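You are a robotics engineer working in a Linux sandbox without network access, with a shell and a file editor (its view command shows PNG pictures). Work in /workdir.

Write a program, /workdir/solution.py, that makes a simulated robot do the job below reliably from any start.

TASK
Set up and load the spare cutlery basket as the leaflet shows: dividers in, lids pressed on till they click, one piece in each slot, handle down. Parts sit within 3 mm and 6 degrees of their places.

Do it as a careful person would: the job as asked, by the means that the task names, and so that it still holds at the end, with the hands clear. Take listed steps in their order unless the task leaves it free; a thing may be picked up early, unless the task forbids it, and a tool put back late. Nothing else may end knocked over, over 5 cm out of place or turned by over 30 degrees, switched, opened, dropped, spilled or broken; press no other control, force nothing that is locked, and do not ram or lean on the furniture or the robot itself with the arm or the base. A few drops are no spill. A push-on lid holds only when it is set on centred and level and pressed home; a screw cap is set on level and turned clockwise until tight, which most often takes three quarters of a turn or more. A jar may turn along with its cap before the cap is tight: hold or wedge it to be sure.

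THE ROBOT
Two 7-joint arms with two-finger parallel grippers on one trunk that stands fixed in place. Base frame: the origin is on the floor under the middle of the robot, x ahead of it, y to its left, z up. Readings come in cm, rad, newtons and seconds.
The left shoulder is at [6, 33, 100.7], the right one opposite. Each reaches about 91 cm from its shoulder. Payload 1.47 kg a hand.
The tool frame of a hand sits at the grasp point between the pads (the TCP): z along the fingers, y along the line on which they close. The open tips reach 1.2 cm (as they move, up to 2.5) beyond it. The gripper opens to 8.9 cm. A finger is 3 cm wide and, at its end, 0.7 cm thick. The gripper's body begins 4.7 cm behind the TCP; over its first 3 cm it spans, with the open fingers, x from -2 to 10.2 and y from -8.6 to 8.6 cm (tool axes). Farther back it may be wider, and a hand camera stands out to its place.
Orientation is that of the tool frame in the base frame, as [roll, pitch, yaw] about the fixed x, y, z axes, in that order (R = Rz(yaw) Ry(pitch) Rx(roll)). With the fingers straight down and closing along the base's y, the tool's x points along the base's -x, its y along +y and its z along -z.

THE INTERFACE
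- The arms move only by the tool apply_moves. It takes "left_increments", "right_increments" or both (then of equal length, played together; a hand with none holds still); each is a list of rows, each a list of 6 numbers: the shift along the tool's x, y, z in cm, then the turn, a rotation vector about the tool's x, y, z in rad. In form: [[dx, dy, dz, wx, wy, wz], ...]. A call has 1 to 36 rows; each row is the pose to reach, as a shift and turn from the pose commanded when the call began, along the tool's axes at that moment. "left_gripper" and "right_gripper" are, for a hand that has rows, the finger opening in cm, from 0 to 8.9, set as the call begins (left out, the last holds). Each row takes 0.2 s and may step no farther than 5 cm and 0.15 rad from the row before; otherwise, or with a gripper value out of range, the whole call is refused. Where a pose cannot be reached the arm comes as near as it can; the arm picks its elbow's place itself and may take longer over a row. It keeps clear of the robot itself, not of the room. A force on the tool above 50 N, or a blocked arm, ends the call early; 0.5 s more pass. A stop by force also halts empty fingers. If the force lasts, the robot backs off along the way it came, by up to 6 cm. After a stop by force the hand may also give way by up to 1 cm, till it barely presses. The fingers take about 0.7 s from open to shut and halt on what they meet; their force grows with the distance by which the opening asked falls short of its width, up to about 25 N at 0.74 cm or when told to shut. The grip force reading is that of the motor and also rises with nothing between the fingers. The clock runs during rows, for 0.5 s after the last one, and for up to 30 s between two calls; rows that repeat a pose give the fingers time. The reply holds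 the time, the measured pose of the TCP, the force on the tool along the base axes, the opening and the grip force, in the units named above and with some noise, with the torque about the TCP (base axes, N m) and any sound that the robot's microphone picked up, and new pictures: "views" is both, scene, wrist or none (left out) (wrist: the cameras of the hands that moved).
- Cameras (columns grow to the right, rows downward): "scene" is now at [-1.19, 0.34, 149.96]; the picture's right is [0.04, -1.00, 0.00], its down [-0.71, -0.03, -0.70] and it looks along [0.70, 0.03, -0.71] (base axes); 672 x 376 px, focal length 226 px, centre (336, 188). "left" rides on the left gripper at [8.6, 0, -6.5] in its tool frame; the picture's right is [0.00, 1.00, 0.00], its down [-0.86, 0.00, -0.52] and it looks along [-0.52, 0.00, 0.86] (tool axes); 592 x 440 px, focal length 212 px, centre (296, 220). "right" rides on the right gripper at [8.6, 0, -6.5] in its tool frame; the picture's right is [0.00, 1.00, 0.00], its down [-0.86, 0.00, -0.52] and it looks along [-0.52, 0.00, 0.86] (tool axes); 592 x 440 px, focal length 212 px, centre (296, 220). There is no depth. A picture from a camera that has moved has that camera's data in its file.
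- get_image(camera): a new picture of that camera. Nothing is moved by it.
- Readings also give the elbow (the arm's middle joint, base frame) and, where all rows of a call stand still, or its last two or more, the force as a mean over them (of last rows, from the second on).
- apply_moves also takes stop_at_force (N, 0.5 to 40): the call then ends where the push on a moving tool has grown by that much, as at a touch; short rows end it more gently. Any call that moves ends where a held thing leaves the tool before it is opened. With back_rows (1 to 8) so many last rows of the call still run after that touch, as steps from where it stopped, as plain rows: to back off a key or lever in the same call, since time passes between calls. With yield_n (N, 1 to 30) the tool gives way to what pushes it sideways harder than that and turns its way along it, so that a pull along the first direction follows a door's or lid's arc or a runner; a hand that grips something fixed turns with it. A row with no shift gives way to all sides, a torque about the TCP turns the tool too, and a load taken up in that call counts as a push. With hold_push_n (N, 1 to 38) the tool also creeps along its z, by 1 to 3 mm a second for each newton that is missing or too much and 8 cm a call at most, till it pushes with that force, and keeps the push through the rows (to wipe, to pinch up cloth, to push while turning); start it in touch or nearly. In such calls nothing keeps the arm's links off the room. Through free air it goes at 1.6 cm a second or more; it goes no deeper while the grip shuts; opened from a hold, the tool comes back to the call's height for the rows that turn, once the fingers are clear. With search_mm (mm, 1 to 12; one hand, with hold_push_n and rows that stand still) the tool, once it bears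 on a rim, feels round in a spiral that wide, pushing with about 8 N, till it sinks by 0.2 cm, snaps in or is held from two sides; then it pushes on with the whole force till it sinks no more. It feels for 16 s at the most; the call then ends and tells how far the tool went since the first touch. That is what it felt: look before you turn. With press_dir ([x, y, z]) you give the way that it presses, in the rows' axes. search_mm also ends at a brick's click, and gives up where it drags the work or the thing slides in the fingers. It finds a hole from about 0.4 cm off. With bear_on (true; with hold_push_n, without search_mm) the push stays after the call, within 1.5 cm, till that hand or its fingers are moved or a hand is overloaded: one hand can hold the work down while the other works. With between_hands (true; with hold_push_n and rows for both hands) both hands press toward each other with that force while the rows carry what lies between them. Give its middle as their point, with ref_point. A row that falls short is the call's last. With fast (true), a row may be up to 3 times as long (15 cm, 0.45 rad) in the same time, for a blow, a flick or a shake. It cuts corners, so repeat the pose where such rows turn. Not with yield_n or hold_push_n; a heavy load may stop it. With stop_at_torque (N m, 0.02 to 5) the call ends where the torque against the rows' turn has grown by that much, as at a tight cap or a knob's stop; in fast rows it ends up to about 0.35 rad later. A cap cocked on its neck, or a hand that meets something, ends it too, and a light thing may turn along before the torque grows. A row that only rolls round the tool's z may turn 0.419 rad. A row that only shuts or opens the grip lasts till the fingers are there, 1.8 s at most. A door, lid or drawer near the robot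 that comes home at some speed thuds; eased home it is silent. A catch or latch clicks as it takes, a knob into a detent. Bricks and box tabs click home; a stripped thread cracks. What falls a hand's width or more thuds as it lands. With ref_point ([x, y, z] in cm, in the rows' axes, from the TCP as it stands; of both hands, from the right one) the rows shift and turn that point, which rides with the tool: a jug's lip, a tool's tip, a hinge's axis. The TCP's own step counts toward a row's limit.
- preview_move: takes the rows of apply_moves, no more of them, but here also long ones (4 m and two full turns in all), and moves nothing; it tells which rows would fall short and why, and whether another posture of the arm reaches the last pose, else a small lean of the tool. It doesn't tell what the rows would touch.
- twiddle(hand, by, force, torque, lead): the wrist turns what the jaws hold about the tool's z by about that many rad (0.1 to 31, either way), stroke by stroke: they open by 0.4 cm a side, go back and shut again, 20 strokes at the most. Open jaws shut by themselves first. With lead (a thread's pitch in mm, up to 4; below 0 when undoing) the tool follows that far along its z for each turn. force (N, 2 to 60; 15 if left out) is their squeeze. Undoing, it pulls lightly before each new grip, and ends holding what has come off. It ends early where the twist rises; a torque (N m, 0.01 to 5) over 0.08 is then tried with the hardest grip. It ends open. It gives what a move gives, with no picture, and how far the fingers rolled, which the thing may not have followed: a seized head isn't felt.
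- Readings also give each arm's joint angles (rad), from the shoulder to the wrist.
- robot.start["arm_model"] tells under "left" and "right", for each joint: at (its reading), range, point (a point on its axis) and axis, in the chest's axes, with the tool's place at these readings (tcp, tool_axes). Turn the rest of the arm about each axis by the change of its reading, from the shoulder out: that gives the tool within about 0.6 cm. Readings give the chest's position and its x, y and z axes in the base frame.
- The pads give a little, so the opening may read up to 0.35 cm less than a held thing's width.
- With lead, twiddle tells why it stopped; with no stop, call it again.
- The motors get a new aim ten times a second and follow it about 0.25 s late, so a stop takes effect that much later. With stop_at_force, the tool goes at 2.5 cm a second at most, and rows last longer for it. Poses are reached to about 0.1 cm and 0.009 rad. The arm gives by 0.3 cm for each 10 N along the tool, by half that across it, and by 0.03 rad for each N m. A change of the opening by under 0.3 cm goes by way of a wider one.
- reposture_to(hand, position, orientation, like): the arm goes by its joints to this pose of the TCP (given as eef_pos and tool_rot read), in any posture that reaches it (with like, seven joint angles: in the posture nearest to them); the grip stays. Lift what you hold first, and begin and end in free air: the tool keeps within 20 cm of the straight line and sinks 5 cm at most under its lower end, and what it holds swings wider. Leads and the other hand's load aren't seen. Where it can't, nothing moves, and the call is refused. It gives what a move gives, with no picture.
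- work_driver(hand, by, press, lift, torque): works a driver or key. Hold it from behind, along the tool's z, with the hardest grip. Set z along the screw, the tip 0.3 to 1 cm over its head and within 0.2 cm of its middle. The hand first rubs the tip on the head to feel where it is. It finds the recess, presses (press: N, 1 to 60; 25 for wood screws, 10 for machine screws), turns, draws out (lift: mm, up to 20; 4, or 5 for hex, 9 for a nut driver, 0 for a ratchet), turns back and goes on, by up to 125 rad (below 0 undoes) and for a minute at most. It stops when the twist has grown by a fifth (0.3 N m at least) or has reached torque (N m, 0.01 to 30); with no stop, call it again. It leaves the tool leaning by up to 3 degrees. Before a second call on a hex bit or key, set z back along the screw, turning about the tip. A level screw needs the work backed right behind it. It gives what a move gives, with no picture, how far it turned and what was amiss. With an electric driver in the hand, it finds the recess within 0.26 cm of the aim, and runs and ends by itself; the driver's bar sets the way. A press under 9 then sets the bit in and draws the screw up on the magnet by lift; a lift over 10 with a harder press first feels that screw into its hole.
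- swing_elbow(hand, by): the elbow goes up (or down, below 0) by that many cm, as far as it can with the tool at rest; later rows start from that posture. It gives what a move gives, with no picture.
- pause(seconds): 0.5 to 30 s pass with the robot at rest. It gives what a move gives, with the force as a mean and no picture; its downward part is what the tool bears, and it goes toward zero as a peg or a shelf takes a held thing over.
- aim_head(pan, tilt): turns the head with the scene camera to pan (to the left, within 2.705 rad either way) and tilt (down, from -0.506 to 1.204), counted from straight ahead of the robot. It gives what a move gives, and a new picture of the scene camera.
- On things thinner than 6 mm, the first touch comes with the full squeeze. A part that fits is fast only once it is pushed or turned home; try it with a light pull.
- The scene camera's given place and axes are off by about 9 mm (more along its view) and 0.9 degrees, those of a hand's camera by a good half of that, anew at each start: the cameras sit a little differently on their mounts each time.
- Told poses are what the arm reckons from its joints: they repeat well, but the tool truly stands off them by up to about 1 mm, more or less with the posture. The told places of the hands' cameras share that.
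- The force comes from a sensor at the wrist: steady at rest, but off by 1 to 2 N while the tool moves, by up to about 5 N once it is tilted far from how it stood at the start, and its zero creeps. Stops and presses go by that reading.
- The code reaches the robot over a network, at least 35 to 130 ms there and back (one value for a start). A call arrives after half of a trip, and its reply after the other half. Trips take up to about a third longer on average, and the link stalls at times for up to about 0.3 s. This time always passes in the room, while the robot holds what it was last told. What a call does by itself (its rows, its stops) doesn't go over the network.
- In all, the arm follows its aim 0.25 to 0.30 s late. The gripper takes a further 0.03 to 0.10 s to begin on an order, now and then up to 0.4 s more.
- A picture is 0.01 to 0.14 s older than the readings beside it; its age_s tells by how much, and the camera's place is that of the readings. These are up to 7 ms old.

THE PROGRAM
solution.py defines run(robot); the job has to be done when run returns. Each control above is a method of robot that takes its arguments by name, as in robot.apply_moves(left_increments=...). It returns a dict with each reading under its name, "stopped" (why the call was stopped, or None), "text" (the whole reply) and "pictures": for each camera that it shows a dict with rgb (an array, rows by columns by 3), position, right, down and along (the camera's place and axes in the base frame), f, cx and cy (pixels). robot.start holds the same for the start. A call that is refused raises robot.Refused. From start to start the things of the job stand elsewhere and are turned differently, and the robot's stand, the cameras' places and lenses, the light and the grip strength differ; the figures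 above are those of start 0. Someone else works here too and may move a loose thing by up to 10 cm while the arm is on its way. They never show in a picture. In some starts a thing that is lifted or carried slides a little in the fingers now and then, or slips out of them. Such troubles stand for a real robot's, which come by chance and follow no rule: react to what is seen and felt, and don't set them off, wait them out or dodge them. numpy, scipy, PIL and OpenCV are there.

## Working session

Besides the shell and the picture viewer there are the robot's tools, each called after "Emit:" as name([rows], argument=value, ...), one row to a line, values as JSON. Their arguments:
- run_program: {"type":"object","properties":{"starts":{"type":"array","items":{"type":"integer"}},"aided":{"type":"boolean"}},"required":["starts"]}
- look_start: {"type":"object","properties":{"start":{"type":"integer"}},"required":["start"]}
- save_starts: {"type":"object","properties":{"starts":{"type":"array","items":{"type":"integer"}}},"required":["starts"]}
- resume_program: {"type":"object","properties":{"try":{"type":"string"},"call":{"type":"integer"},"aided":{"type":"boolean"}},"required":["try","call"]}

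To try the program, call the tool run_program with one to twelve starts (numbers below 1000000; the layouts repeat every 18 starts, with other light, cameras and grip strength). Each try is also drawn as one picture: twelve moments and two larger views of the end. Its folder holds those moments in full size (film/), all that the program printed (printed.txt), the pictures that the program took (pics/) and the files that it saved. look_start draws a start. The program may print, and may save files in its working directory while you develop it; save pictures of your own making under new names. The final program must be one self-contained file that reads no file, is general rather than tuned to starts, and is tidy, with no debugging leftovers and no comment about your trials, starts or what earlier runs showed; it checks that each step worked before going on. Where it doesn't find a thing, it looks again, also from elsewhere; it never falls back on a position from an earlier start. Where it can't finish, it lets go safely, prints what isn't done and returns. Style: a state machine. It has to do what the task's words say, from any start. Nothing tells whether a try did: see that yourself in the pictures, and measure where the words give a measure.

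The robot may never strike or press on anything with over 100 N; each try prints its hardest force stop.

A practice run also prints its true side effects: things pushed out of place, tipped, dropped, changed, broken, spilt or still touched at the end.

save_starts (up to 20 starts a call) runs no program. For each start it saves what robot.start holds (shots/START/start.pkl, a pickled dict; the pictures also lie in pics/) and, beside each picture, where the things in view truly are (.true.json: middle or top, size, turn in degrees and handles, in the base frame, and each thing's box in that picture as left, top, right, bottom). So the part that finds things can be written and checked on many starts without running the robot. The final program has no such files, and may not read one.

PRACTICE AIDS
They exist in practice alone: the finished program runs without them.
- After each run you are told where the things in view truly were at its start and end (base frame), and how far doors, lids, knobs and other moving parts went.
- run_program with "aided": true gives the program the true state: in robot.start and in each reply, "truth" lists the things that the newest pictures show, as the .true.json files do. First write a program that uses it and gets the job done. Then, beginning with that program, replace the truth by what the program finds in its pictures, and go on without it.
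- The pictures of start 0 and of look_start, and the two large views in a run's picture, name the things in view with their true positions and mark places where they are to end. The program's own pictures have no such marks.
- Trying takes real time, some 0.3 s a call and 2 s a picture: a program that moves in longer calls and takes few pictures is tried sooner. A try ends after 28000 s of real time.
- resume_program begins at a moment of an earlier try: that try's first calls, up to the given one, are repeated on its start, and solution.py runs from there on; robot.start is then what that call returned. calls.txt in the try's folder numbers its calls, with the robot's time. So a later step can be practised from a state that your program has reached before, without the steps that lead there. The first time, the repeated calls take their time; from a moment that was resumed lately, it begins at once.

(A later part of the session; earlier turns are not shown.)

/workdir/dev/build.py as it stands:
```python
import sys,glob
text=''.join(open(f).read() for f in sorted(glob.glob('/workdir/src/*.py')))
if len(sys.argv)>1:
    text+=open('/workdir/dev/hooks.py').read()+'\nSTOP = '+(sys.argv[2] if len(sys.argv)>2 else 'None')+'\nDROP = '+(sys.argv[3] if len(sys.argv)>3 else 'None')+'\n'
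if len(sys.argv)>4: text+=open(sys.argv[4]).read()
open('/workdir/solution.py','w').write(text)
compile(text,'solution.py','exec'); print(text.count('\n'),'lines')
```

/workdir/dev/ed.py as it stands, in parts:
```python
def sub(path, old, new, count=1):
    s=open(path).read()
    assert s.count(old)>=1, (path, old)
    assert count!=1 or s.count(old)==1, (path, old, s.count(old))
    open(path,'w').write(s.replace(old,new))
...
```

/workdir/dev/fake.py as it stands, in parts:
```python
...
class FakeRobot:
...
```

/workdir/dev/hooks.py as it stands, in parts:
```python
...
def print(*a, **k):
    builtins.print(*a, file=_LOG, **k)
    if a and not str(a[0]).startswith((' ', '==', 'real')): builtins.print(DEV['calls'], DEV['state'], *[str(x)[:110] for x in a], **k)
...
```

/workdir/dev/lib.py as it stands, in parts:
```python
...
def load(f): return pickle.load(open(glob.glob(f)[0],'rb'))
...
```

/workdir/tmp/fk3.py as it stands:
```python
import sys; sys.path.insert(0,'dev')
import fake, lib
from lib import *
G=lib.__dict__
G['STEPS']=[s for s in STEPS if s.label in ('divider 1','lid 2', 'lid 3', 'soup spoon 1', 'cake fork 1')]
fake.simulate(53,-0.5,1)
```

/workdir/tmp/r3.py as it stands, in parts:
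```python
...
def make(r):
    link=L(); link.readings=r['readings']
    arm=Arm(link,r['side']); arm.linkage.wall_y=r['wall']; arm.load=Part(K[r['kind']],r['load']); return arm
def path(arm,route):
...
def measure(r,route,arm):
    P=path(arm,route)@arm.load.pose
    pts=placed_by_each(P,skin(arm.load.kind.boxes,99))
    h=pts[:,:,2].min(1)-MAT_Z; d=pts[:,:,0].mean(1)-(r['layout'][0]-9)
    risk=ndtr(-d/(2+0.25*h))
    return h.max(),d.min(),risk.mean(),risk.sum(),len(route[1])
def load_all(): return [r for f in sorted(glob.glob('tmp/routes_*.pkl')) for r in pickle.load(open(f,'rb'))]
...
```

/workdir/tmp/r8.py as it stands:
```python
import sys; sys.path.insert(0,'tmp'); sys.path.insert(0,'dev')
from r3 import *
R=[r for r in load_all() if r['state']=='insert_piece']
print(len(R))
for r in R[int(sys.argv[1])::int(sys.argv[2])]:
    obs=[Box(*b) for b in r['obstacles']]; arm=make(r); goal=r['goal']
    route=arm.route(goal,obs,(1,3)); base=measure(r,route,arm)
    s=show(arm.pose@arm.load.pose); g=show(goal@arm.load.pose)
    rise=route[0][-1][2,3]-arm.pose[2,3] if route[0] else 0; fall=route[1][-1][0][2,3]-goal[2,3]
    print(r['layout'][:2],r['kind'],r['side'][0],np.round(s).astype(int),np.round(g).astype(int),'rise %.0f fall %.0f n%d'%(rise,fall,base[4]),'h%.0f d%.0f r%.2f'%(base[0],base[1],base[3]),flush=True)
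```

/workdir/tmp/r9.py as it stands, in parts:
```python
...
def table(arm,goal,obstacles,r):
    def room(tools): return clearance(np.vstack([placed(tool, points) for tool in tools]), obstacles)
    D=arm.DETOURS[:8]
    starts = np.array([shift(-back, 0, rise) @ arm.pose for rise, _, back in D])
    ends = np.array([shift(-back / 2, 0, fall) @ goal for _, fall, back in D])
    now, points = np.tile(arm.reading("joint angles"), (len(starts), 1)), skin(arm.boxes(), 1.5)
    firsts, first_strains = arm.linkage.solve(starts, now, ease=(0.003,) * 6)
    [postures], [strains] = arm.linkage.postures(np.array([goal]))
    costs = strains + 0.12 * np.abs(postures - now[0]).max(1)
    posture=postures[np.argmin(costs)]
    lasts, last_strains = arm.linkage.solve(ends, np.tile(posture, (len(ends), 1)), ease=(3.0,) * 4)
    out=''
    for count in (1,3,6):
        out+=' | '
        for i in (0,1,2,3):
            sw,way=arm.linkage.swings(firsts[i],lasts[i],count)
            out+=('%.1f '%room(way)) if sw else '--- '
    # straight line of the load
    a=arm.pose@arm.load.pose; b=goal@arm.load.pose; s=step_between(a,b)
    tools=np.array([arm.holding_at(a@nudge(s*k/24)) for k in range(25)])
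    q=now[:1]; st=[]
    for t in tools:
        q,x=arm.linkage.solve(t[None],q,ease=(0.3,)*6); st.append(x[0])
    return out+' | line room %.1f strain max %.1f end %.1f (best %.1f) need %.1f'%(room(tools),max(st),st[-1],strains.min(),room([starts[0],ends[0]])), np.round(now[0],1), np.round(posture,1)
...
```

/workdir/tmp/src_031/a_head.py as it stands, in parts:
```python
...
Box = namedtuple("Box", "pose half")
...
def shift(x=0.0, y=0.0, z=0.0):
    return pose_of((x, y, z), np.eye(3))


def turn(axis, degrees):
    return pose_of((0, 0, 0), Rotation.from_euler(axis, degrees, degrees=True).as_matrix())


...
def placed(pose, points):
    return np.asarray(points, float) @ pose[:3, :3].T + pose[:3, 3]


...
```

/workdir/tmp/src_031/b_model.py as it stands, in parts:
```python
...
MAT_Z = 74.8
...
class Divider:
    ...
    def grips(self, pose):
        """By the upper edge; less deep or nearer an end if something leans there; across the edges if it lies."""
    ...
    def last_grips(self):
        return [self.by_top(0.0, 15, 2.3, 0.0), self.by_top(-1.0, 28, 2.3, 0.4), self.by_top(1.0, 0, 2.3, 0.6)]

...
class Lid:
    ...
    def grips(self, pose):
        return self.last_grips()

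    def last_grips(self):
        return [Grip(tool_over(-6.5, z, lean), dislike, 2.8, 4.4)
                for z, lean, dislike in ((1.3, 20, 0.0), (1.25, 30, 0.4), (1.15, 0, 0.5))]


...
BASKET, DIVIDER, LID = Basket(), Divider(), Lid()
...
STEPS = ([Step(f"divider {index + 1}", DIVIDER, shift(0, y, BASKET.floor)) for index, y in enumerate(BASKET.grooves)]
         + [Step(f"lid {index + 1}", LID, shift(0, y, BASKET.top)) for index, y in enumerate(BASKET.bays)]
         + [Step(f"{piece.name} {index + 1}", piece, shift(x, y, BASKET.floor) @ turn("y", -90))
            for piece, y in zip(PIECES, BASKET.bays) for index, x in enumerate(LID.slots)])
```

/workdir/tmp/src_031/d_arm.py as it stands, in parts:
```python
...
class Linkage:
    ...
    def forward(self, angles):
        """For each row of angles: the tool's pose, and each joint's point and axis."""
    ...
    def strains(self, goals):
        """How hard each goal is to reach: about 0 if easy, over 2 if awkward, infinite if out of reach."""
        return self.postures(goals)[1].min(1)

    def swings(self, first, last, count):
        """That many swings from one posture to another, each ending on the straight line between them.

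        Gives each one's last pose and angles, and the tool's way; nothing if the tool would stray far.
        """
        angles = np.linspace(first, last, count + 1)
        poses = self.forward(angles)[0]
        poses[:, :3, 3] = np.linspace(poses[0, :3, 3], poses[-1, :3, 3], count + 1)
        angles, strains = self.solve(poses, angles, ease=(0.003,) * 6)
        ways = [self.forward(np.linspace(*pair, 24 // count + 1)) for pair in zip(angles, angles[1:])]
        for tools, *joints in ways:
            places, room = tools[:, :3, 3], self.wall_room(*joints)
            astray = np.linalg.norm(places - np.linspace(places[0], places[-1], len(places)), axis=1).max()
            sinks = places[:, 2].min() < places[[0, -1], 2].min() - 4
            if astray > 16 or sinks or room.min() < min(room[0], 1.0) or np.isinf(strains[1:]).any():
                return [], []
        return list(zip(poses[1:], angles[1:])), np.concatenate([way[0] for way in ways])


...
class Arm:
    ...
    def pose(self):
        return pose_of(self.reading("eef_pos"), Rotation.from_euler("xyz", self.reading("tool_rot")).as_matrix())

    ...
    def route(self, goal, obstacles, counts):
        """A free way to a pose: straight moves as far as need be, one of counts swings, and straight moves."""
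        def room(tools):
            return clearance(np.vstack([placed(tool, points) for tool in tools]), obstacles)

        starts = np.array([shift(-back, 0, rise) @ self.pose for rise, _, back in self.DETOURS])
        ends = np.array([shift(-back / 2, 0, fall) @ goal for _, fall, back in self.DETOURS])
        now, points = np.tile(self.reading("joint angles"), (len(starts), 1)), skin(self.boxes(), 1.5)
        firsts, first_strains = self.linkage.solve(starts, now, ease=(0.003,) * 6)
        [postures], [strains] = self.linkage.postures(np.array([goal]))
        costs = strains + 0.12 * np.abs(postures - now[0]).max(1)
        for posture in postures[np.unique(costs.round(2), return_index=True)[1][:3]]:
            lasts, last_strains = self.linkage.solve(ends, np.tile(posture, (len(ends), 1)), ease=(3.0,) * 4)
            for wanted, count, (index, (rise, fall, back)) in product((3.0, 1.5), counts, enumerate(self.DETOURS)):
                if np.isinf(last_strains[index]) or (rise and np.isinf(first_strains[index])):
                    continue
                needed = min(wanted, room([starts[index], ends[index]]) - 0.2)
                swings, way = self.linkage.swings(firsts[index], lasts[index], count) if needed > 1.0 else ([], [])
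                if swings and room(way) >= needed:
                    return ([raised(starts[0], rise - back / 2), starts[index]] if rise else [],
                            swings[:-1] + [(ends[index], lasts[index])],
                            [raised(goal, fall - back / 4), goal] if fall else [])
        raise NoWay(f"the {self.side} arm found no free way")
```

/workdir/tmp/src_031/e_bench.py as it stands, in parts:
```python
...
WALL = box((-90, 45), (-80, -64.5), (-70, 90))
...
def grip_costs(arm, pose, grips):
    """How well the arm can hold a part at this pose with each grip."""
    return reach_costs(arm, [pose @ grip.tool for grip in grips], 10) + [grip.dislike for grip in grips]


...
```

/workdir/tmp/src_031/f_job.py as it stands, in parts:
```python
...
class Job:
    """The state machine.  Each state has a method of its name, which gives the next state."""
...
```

```bash
cd /workdir && export OMP_NUM_THREADS=1 && cat dev/ed.py && python3 - <<'EOF'
import sys; sys.path.insert(0,'dev')
from ed import *
sub(D,'''    def swings(self, first, last, count):
        """That many swings from one posture to another, each ending on the straight line between them.

        Gives each one's last pose and angles, and the tool's way; nothing if the tool would stray far.
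        """
        angles = np.linspace(first, last, count + 1)
        poses = self.forward(angles)[0]
        poses[:, :3, 3] = np.linspace(poses[0, :3, 3], poses[-1, :3, 3], count + 1)
''','''    def swings(self, first, last, count, point):
        """That many swings from one posture to another, each ending with a point of the tool on its straight way.

        Gives each one's last pose and angles, and the tool's way; nothing if the tool would stray far.
        """
        angles = np.linspace(first, last, count + 1)
        poses = self.forward(angles)[0]
        bent = poses[:, :3] @ point
        poses[:, :3, 3] += np.linspace(bent[0], bent[-1], count + 1) - bent
''')
sub(D,'''        """A free way to a pose: straight moves as far as need be, one of counts swings, and straight moves."""
''','''        """A free way to a pose: straight moves as far as need be, one of counts swings, and straight moves.

        An empty hand goes in as few swings as it can; a load is carried as low as it can be.
        """
''')
sub(D,'''        costs = strains + 0.12 * np.abs(postures - now[0]).max(1)
''','''        costs = strains + 0.12 * np.abs(postures - now[0]).max(1)
        ways = list(product(counts, range(len(self.DETOURS))))
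        if self.load:
            ways.sort(key=lambda way: way[0] + max(self.DETOURS[way[1]]))
        foot = (self.load.pose if self.load else np.eye(4))[:, 3]
''')
sub(D,'''            for wanted, count, (index, (rise, fall, back)) in product((3.0, 1.5), counts, enumerate(self.DETOURS)):
''','''            for wanted, (count, index) in product((3.0, 1.5), ways):
                rise, fall, back = self.DETOURS[index]
''')
sub(D,'''self.linkage.swings(firsts[index], lasts[index], count) if needed > 1.0 else ([], [])''','''self.linkage.swings(firsts[index], lasts[index], count, foot) if needed > 1 else ([], [])''')
EOF
python3 dev/build.py dev None None; grep -n "solution\|src" dev/lib.py | head; (python3 tmp/r8.py 0 4 > tmp/o1.txt &  python3 tmp/r8.py 1 4 > tmp/o2.txt; wait); cat tmp/o1.txt tmp/o2.txt | cut -c1-30,75-
```

```text
def sub(path, old, new, count=1):
    s=open(path).read()
    assert s.count(old)>=1, (path, old)
    assert count!=1 or s.count(old)==1, (path, old, s.count(old))
    open(path,'w').write(s.replace(old,new))
def between(path, start, end, new):
    s=open(path).read()
    i=s.index(start); j=s.index(end,i) if end else len(s)
    open(path,'w').write(s[:i]+new+s[j:])
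A,B,C,D,E,F,H=['/workdir/'+x for x in ('src/a_head.py','src/b_model.py','src/c_vision.py','src/d_arm.py','src/e_bench.py','src/f_job.py','dev/hooks.py')]
2315 lines
3:for f in sorted(glob.glob('/workdir/src/*.py')): exec(compile(open(f).read(),f,'exec'))
120
(63, -5.5) dinner fork r [ 63 73 -144] rise 0 fall 5 n3 h17 d9 r0.21
(63, -5.5) soup spoon r [ 63  3 -144] rise 0 fall 5 n3 h17 d9 r0.18
(63, -5.5) coffee spoon r [ 63-73 -144] rise 0 fall 0 n3 h15 d6 r2.22
(63, 4.5) soup spoon l [63 -4  rise 3 fall 5 n3 h17 d3 r1.68
(63, 4.5) cake fork l [63  2 8rise 3 fall 5 n3 h17 d3 r1.79
(58, -0.5) dinner fork r [ 58 73 -144] rise 0 fall 5 n3 h17 d9 r0.19
(58, -0.5) soup spoon r [ 58  3 -144] rise 0 fall 5 n3 h17 d9 r0.17
(58, -0.5) coffee spoon r [ 55-73 -144] rise 0 fall 0 n3 h14 d5 r2.28
(53, -0.5) soup spoon r [ 53  3 -144] rise 0 fall 5 n3 h17 d9 r0.16
(53, -0.5) cake fork l [53  2  rise 3 fall 5 n3 h17 d3 r1.70
(53, -5.5) dinner fork r [ 53 73 -144] rise 0 fall 5 n3 h17 d9 r0.17
(53, -5.5) soup spoon r [ 53  3 -144] rise 0 fall 5 n3 h17 d9 r0.17
(53, -5.5) coffee spoon r [ 50-73 -144] rise 0 fall 0 n3 h14 d5 r2.62
(48, 4.5) soup spoon r [ 48    -144] rise 0 fall 5 n3 h17 d9 r0.16
(48, 4.5) cake fork l [48  8 8rise 10 fall 5 n1 h17 d3 r2.04
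(48, -10.5) dinner fork r [ 48-73 -144] rise 0 fall 5 n3 h17 d9 r0.16
(48, -10.5) soup spoon r [ 48 73 -144] rise 0 fall 5 n3 h17 d9 r0.16
(48, -10.5) coffee spoon r [ 4 -73 -144] rise 0 fall 0 n3 h14 d9 r0.26
(48, -15.5) soup spoon r [ 48 73 -144] rise 0 fall 5 n3 h17 d9 r0.16
(48, -15.5) cake fork l [ 51 -3 -144] rise 0 fall 0 n3 h12 d9 r0.06
(48, -0.5) dinner fork r [ 48 73 -144] rise 0 fall 5 n3 h17 d9 r0.15
(48, -0.5) soup spoon r [ 48  3 -144] rise 0 fall 5 n3 h17 d9 r0.16
(48, -0.5) coffee spoon r [ 45-73 -144] rise 0 fall 0 n3 h14 d6 r2.09
(48, -5.5) soup spoon r [ 48  3 -144] rise 0 fall 5 n3 h17 d9 r0.16
(48, -5.5) cake fork l [48 -2  rise 10 fall 5 n1 h17 d4 r2.27
(43, -5.5) dinner fork r [ 43 73 -144] rise 0 fall 5 n3 h17 d9 r0.15
(43, -5.5) soup spoon r [ 43  3 -144] rise 0 fall 5 n3 h17 d9 r0.16
(43, -5.5) coffee spoon r [ 40-73 -144] rise 0 fall 0 n3 h14 d6 r1.46
(43, -0.5) soup spoon r [ 43  3 -144] rise 0 fall 5 n3 h17 d9 r0.15
(43, -0.5) cake fork l [43  2  rise 10 fall 5 n1 h17 d3 r2.69
120
(63, -5.5) dinner fork r [ 63 73 -144] rise 0 fall 5 n3 h17 d9 r0.17
(63, -5.5) cake fork r [ 63  - -144] rise 0 fall 5 n3 h17 d9 r0.17
(63, -5.5) coffee spoon r [ 63-73 -144] rise 5 fall 5 n1 h17 d8 r0.23
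(63, 4.5) soup spoon l [ 63    -144] rise 0 fall 0 n3 h15 d7 r1.63
(63, 4.5) coffee spoon r [ 63 73 -144] rise 0 fall 0 n3 h12 d9 r0.04
(58, -0.5) dinner fork r [ 58 73 -144] rise 0 fall 5 n3 h17 d9 r0.16
(58, -0.5) cake fork l [58  2  rise 3 fall 5 n3 h17 d3 r1.66
(58, -0.5) coffee spoon l [58 44] rise 10 fall 10 n1 h22 d7 r1.10
(53, -0.5) soup spoon l [  50 45  -73 -144] rise 0 fall 0 n3 h14 d8 r0.94
(53, -0.5) coffee spoon l [53 44] rise 3 fall 5 n3 h17 d3 r1.56
(53, -5.5) dinner fork r [ 53 73 -144] rise 0 fall 5 n3 h17 d9 r0.17
(53, -5.5) cake fork l [53 -2  rise 3 fall 5 n3 h17 d3 r1.72
(53, -5.5) coffee spoon l [53 44] rise 10 fall 5 n1 h17 d6 r1.05
(48, 4.5) soup spoon l [  45  5  -73 -144] rise 0 fall 0 n3 h14 d8 r0.73
(48, 4.5) coffee spoon l [48  4] rise 10 fall 5 n1 h17 d5 r1.49
(48, -10.5) dinner fork r [ 48-73 -144] rise 0 fall 5 n3 h17 d9 r0.16
(48, -10.5) cake fork l [48 -8] rise 10 fall 5 n1 h17 d4 r1.94
(48, -10.5) coffee spoon l [ 5 -73 -144] rise 0 fall 5 n3 h17 d9 r0.22
(48, -15.5) soup spoon r [ 45 73 -144] rise 0 fall 0 n3 h14 d5 r2.20
(48, -15.5) coffee spoon r [ 4 -73 -144] rise 5 fall 5 n1 h17 d6 r0.42
(48, -0.5) dinner fork r [ 48 73 -144] rise 0 fall 5 n3 h17 d9 r0.15
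(48, -0.5) cake fork r [ 48  - -144] rise 0 fall 5 n3 h17 d9 r0.16
(48, -0.5) coffee spoon l [48 44] rise 10 fall 5 n1 h17 d5 r1.45
(48, -5.5) soup spoon r [ 45  3 -144] rise 0 fall 0 n3 h14 d6 r1.70
(48, -5.5) coffee spoon l [48 44] rise 10 fall 5 n1 h17 d6 r1.36
(43, -5.5) dinner fork r [ 43 73 -144] rise 0 fall 5 n3 h17 d9 r0.15
(43, -5.5) cake fork r [ 43  - -144] rise 0 fall 5 n3 h17 d9 r0.16
(43, -5.5) coffee spoon l [43 44] rise 3 fall 5 n1 h17 d-1 r9.20
(43, -0.5) soup spoon l [ 39  3 -144] rise 5 fall 0 n3 h20 d10 r1.29
(43, -0.5) coffee spoon l [43 44] rise 10 fall 5 n1 h17 d4 r1.79
```

```bash
cd /workdir && export OMP_NUM_THREADS=1 && cp src/d_arm.py tmp/d_try.py && python3 - <<'EOF'
import sys; sys.path.insert(0,'dev')
from ed import *
sub(D,'''ways.sort(key=lambda way: way[0] + max(self.DETOURS[way[1]]))''','''ways.sort(key=lambda way: float(os.environ.get("CW",1))*way[0] + np.dot(self.DETOURS[way[1]],eval(os.environ.get("DW","(0.5,1,3)"))))''')
sub(D,'''foot = (self.load.pose if self.load else np.eye(4))[:, 3]''','''foot = np.r_[float(os.environ.get("PV",0))*self.load.pose[:3,3],1] if self.load else np.eye(4)[3]''')
EOF
cat > tmp/r10.py <<'EOF'
import sys; sys.path.insert(0,'tmp'); sys.path.insert(0,'dev')
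from r3 import *
R=load_all(); out=collections.defaultdict(list); t=time.time()
for r in [r for r in R if r['state']=='insert_piece'][::2]+[r for r in R if r['state']!='insert_piece'][::4]:
    arm=make(r)
    try: route=arm.route(r['goal'],[Box(*b) for b in r['obstacles']],(1,3))
    except NoWay: print('noway',r['layout'],r['kind'],r['state']); continue
    k=r['state']
    if k=='insert_piece': k+=' '+r['side']+(' low' if (arm.pose@arm.load.pose)[2,2]>0 else ' under')
    out[k].append(measure(r,route,arm))
print('PV',os.environ.get('PV'),'CW',os.environ.get('CW'),'DW',os.environ.get('DW'),'cpu %.0f'%(time.time()-t))
for k,v in sorted(out.items()): v=np.array(v); print('  %-26s'%k,len(v),'hmax',np.percentile(v[:,0],[50,90,100]).round(),'dmin',np.percentile(v[:,1],[0,10,50]).round(),'risk mean %.3f'%v[:,2].mean(),'sum %.2f'%v[:,3].mean(),'swings %.1f'%v[:,4].mean())
EOF
(CW=100 PV=0 DW="(0,0,0)" python3 tmp/r10.py; PV=0.5 python3 tmp/r10.py) > tmp/o1.txt &  (PV=0 python3 tmp/r10.py;  PV=1 python3 tmp/r10.py) > tmp/o2.txt; wait; cat tmp/o1.txt tmp/o2.txt
```

```text
PV 0 CW 100 DW (0,0,0) cpu 178
  hand_over                  30 hmax [23. 29. 29.] dmin [-1.  3.  4.] risk mean 0.053 sum 2.20 swings 1.2
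  insert_divider             9 hmax [12. 12. 12.] dmin [9. 9. 9.] risk mean 0.008 sum 0.09 swings 1.0
  insert_piece left low      14 hmax [17. 22. 22.] dmin [3. 3. 4.] risk mean 0.053 sum 1.84 swings 1.0
  insert_piece right low     34 hmax [17. 22. 22.] dmin [5. 6. 7.] risk mean 0.027 sum 0.82 swings 1.0
  insert_piece right under   12 hmax [17. 18. 19.] dmin [7. 7. 9.] risk mean 0.021 sum 0.82 swings 2.7
  set_aside                  9 hmax [22. 29. 29.] dmin [5. 6. 7.] risk mean 0.023 sum 0.73 swings 1.0
  set_lid                    12 hmax [14. 16. 21.] dmin [5. 5. 6.] risk mean 0.015 sum 0.27 swings 1.0
PV 0.5 CW None DW None cpu 225
  hand_over                  30 hmax [23. 29. 29.] dmin [-1.  5.  9.] risk mean 0.047 sum 2.04 swings 1.8
  insert_divider             9 hmax [12. 12. 12.] dmin [9. 9. 9.] risk mean 0.008 sum 0.09 swings 1.0
  insert_piece left low      14 hmax [17. 17. 17.] dmin [9. 9. 9.] risk mean 0.017 sum 0.51 swings 3.0
  insert_piece right low     34 hmax [17. 17. 17.] dmin [8. 9. 9.] risk mean 0.007 sum 0.18 swings 3.0
  insert_piece right under   12 hmax [14. 15. 20.] dmin [5. 6. 8.] risk mean 0.029 sum 1.03 swings 3.0
  set_aside                  9 hmax [17. 29. 29.] dmin [5. 8. 9.] risk mean 0.015 sum 0.48 swings 2.1
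  set_lid                    12 hmax [11. 16. 16.] dmin [5. 5. 7.] risk mean 0.015 sum 0.27 swings 1.5
PV 0 CW None DW None cpu 210
  hand_over                  30 hmax [21. 29. 29.] dmin [0. 6. 9.] risk mean 0.037 sum 1.41 swings 2.0
  insert_divider             9 hmax [12. 12. 12.] dmin [9. 9. 9.] risk mean 0.008 sum 0.09 swings 1.0
  insert_piece left low      14 hmax [12. 12. 17.] dmin [6. 7. 7.] risk mean 0.014 sum 0.38 swings 3.0
  insert_piece right low     34 hmax [12. 17. 17.] dmin [6. 7. 7.] risk mean 0.015 sum 0.42 swings 3.0
  insert_piece right under   12 hmax [19. 20. 20.] dmin [6. 7. 9.] risk mean 0.025 sum 0.92 swings 3.0
  set_aside                  9 hmax [17. 29. 29.] dmin [7. 7. 8.] risk mean 0.016 sum 0.48 swings 2.3
  set_lid                    12 hmax [11. 16. 22.] dmin [5. 5. 7.] risk mean 0.016 sum 0.31 swings 1.3
PV 1 CW None DW None cpu 222
  hand_over                  30 hmax [24. 29. 29.] dmin [-1.  5.  9.] risk mean 0.050 sum 2.12 swings 1.9
  insert_divider             9 hmax [12. 12. 12.] dmin [9. 9. 9.] risk mean 0.008 sum 0.09 swings 1.0
  insert_piece left low      14 hmax [17. 21. 22.] dmin [3. 3. 5.] risk mean 0.042 sum 1.44 swings 1.7
  insert_piece right low     34 hmax [14. 17. 17.] dmin [9. 9. 9.] risk mean 0.007 sum 0.20 swings 3.0
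  insert_piece right under   12 hmax [14. 15. 16.] dmin [4. 5. 6.] risk mean 0.052 sum 1.84 swings 3.0
  set_aside                  9 hmax [22. 29. 29.] dmin [5. 6. 9.] risk mean 0.018 sum 0.57 swings 1.7
  set_lid                    12 hmax [11. 16. 16.] dmin [5. 5. 7.] risk mean 0.014 sum 0.24 swings 1.7
```

```bash
cd /workdir && export OMP_NUM_THREADS=1 && cp tmp/src_031/d_arm.py src/d_arm.py && python3 - <<'EOF'
import sys; sys.path.insert(0,'dev')
from ed import *
sub(D,'''        """A free way to a pose: straight moves as far as need be, one of counts swings, and straight moves."""
''','''        """A free way to a pose: straight moves as far as need be, one of counts swings, and straight moves.

        An empty hand goes in as few swings as it can; a load is rather kept low and over the table.
        """
''')
sub(D,'''        costs = strains + 0.12 * np.abs(postures - now[0]).max(1)
''','''        costs = strains + 0.12 * np.abs(postures - now[0]).max(1)
        ways = list(product(counts, range(len(self.DETOURS))))
        if self.load:
            ways.sort(key=lambda way: way[0] + np.dot(self.DETOURS[way[1]], (0.5, 1, 3)))
''')
sub(D,'''            for wanted, count, (index, (rise, fall, back)) in product((3.0, 1.5), counts, enumerate(self.DETOURS)):
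''','''            for wanted, (count, index) in product((3.0, 1.5), ways):
                rise, fall, back = self.DETOURS[index]
''')
EOF
cat > tmp/b1.py <<'EOF'
import sys; sys.path.insert(0,'tmp'); sys.path.insert(0,'dev')
from fake import *
R=FakeRobot(False); job=Job(R)
for X0,Y0 in ((63,-5.5),(63,4.5),(58,-.5),(53,-5.5),(48,4.5),(48,-10.5),(48,-15.5),(48,-5.5),(43,-5.5),(43,-.5)):
    B=shift(X0+16.2,Y0-1.95,MAT_Z)
    for arm in job.arms: arm.linkage.wall_y=placed(B, WALL.pose[:3, 3] + WALL.half)[1]
    line=f'{X0},{Y0}: '
    for step in STEPS[7::3]:
        for arm in job.arms:
            row=[]
            for st in (step,STEPS[STEPS.index(step)+2] if False else [s for s in STEPS if s.kind is step.kind][2]):
                place=B@st.place; grips=st.kind.last_grips()
                base=grip_costs(arm,place,grips); g=grips[base.argmin()]
                hover=B@shift(*st.place[:2,3],BASKET.top+2.5)@turn('y',-14)@turn('x',10)@turn('y',-90)
                pre=B@shift(-10.5,st.place[1,3],BASKET.top+4.3)@turn('y',-14)@turn('x',10)@turn('y',-90)
                s=arm.linkage.strains(np.array([hover@g.tool,pre@g.tool]))
                row.append('%.1f/%.1f/%.1f'%(base.min(),*s))
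            line+=f' {step.kind.name[:3]} {arm.side[0]} '+' '.join(row)
        line+='\n         '
    print(line)
EOF
python3 tmp/b1.py; grep -n "plan\b\|Plan\|plan " runs/031_start170/log.txt | tail -8 | cut -c1-200
```

```text
63,-5.5:  din l 1.5/0.1/0.2 0.1/0.1/0.1 din r 3.1/0.1/0.2 0.3/0.1/0.1
          sou l inf/1.9/0.1 0.4/0.1/0.1 sou r 0.8/0.1/0.2 0.1/0.1/0.1
          cak l inf/inf/0.1 1.6/0.2/0.1 cak r 0.2/0.1/0.3 0.1/0.1/0.3
          cof l inf/inf/0.7 inf/inf/0.7 cof r 0.2/0.1/0.8 0.1/0.1/0.8
         
63,4.5:  din l 0.4/0.1/0.2 0.1/0.1/0.1 din r inf/0.1/0.1 inf/0.1/0.1
          sou l 0.7/0.1/0.2 0.1/0.1/0.1 sou r inf/0.1/0.1 0.6/0.1/0.2
          cak l 1.5/0.1/0.2 0.1/0.1/0.1 cak r 1.3/0.1/0.3 0.1/0.1/0.1
          cof l inf/inf/0.1 0.5/0.1/0.1 cof r 0.4/0.1/0.3 0.1/0.1/0.2
         
58,-0.5:  din l 0.1/0.1/0.1 0.1/0.1/0.1 din r 1.5/0.1/0.2 0.1/0.1/0.1
          sou l 0.2/0.1/0.1 0.1/0.1/0.1 sou r 0.3/0.1/0.1 0.1/0.1/0.1
          cak l 0.8/0.1/0.1 0.1/0.1/0.1 cak r 0.1/0.1/0.2 0.1/0.2/0.2
          cof l inf/inf/0.1 0.4/0.1/0.1 cof r 0.1/0.1/0.4 0.1/0.2/0.4
         
53,-5.5:  din l 0.1/0.1/0.1 0.1/0.1/0.1 din r 0.1/0.1/0.1 0.1/0.1/0.1
          sou l 0.1/0.1/0.1 0.1/0.1/0.1 sou r 0.1/0.1/0.1 0.1/0.1/0.1
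          cak l 0.5/0.1/0.1 0.1/0.1/0.1 cak r 0.1/0.2/0.3 0.1/0.4/0.3
          cof l 2.8/0.7/0.1 0.3/0.1/0.1 cof r 0.1/0.3/0.3 0.1/1.0/0.3
         
48,4.5:  din l 0.1/0.1/0.1 0.1/0.1/0.1 din r 0.1/0.1/0.1 0.1/0.1/0.1
          sou l 0.1/0.1/0.1 0.1/0.1/0.1 sou r 0.1/0.1/0.1 0.1/0.1/0.1
          cak l 0.1/0.1/0.1 0.1/0.1/0.1 cak r 0.1/0.2/0.2 0.1/0.2/0.2
          cof l 0.1/0.1/0.1 0.1/0.1/0.1 cof r 0.1/0.3/0.2 0.1/0.2/0.2
         
48,-10.5:  din l 0.1/0.1/0.1 0.1/0.1/0.1 din r 0.1/0.1/0.1 0.1/0.1/0.1
          sou l 0.1/0.1/0.1 0.1/0.1/0.1 sou r 0.1/0.3/0.1 0.1/0.3/0.1
          cak l 0.5/0.1/0.1 0.1/0.1/0.1 cak r 0.1/0.8/0.1 0.1/0.5/0.1
          cof l inf/inf/0.1 0.5/0.2/0.1 cof r 0.2/1.1/0.3 0.2/0.7/0.3
         
48,-15.5:  din l 0.1/0.1/0.1 0.1/0.1/0.1 din r 0.1/0.2/0.1 0.1/0.2/0.1
          sou l 0.4/0.1/0.1 0.1/0.1/0.1 sou r 0.1/0.6/0.1 0.1/0.4/0.1
          cak l 2.5/1.0/0.1 0.4/0.3/0.1 cak r 0.2/1.2/0.2 0.1/0.6/0.2
          cof l inf/inf/2.3 inf/inf/2.3 cof r 0.3/0.7/0.3 0.4/0.5/0.3
         
48,-5.5:  din l 0.1/0.1/0.1 0.1/0.1/0.1 din r 0.1/0.1/0.1 0.1/0.1/0.1
          sou l 0.1/0.1/0.1 0.1/0.1/0.1 sou r 0.1/0.1/0.1 0.1/0.2/0.1
          cak l 0.1/0.1/0.1 0.1/0.1/0.1 cak r 0.1/0.4/0.1 0.1/0.4/0.1
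          cof l 0.5/0.1/0.1 0.1/0.1/0.1 cof r 0.1/0.8/0.2 0.1/0.5/0.2
         
43,-5.5:  din l 0.1/0.1/0.1 0.1/0.1/0.1 din r 0.1/0.1/0.1 0.1/0.1/0.1
          sou l 0.1/0.1/0.1 0.1/0.1/0.1 sou r 0.1/0.2/0.1 0.1/0.2/0.1
          cak l 0.1/0.1/0.1 0.1/0.1/0.1 cak r 0.1/0.4/0.1 0.1/0.2/0.1
          cof l 0.1/0.1/0.1 0.1/0.1/0.1 cof r 0.1/0.7/0.3 0.1/0.2/0.3
         
43,-0.5:  din l 0.1/0.1/0.1 0.1/0.1/0.1 din r 0.1/0.1/0.1 0.1/0.1/0.1
          sou l 0.1/0.1/0.1 0.1/0.1/0.1 sou r 0.1/0.1/0.1 0.1/0.2/0.1
          cak l 0.1/0.1/0.1 0.1/0.1/0.1 cak r 0.1/0.2/0.1 0.1/0.2/0.1
          cof l 0.1/0.1/0.1 0.1/0.1/0.1 cof r 0.1/0.5/0.2 0.1/0.2/0.2
         
854:     plan right [ 53.43 -38.16  76.2    0.     0.     0.54] cost 4.76 (0, np.int64(1), np.False_)
915:     plan right [ 53.46 -42.47  76.2    0.    -0.    -0.48] cost 4.00 (0, np.int64(1), np.False_)
977:     plan right [ 53.43 -46.99  76.2    0.    -0.    -0.41] cost 8.74 (0, np.int64(1), np.True_)
1004:     plan left [47.95 -4.9  75.25  0.    0.   90.  ] cost 3.61 (0, np.int64(0), np.False_)
1062:     plan right [ 53.44 -51.47  76.2    0.01  -0.     0.19] cost 9.04 (0, np.int64(1), np.True_)
1085:     plan left [47.95 -4.9  75.25  0.    0.   90.  ] cost 4.00 (0, np.int64(0), np.False_)
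1167:     plan right [ 53.44 -55.94  76.2   -0.    -0.     0.27] cost 8.80 (0, np.int64(1), np.True_)
1189:     plan left [47.95 -4.9  75.25  0.    0.   90.  ] cost 3.73 (0, np.int64(0), np.False_)
```

```bash
cd /workdir && export OMP_NUM_THREADS=1 && python3 dev/build.py dev None None && awk 'length>120' src/*.py; (REAL=1 python3 tmp/fk3.py 2>&1 | tail -5 | cut -c1-400) && timeout 500 python3 dev/fake.py | cut -c1-330
```

```text
2313 lines
The basket is set up and loaded.
(53, -0.5, 1) t 412 calls 178 cpu 44 worst 0.3 l0(3.0) l0(3.1) r0(3.1) l5(5.9) l0(0.4) r0(3.7)
The basket is set up and loaded.
(63, 4.5, 1) t 1341 calls 619 cpu 149 worst 0.5 l1(3.9) l1(3.9) r1(3.9) l0(3.1) l0(3.1) r0(3.1) r0(3.1) l1R(8.7) r2(3.9) l1R(8.4) r2(3.7) l1R(8.4) r2(3.6) l1R(9.0) r2(4.2) r4(2.0) l1(5.2) l1(4.0) r0(5.0) r1(3.9) r1(3.6) r1R(8.7) l0(3.6) l5(1.8) r0(5.1) r1(4.3)
The basket is set up and loaded.
(63, -5.5, 0) t 1356 calls 618 cpu 161 worst 1.2 r1(3.9) r1(3.9) r1(3.9) l0(3.1) l1(3.9) r0(3.0) r0(3.1) l1(6.5) l1(4.4) l1(3.7) l1(4.3) l4(2.2) l1(3.7) l1(3.6) r0R(8.6) l0(3.6) r1R(8.4) l0(3.5) r0(5.1) r1R(8.5) l0(3.5) l5(1.5) r1R(8.4) l0(3.5) r1R(8.4) l0(3.5)
The basket is set up and loaded.
(53, -0.5, 3) t 1227 calls 570 cpu 140 worst 5.8 l0(3.0) r0(3.0) r0(3.0) l0(3.1) r0(3.0) l0(3.1) r0(3.1) l1(3.7) l1(3.6) l1(3.6) l1(3.6) r4(1.3) l1(3.6) l1(3.6) r0(3.7) r1(3.6) r1(3.6) r0(4.1) l5(1.3) r1(3.6) r1(3.6)
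The basket is set up and loaded.
(58, -0.5, 2) t 1249 calls 578 cpu 156 worst 1.0 l0(3.3) r0(3.5) r0(3.0) l0(3.0) r0(3.1) l0(3.0) r0(3.5) l1(4.9) l1(4.0) l1(3.6) l1(3.8) r4(1.6) l1(3.6) l1(3.6) r0(4.3) r1(3.7) r1(3.6) r1R(8.4) l0(3.4) l5(1.3) r0(4.7) r1(3.9)
The basket is set up and loaded.
(53, -5.5, 4) t 1209 calls 559 cpu 138 worst 1.7 r0(3.0) r0(3.0) r0(3.0) l0(3.7) r0(3.1) l0(3.1) r0(3.1) l1(3.6) l1(3.6) l1(3.6) l1(3.6) l4(1.3) l1(3.6) l1(3.6) r0(4.1) r1(3.6) r1(3.6) r0(6.4) l5(1.3) r0(4.6) r1(3.9)
The basket is set up and loaded.
(48, 4.5, 5) t 1214 calls 567 cpu 134 worst 0.4 l0(3.0) l0(3.0) r0(3.0) l0(3.1) r0(3.1) l0(3.1) l0(3.0) l1(3.7) l1(3.6) l1(3.6) l1(3.6) r4(1.4) l1(3.6) l1(3.6) l0(3.8) r1(3.6) r1(3.6) r1(3.6) l5(1.3) r1(3.6) r1(3.6)
```

```bash
cd /workdir && pkill -f dev/fake.py; cp -r src tmp/src_032; python3 dev/build.py dev None None
```

```text
2313 lines
```

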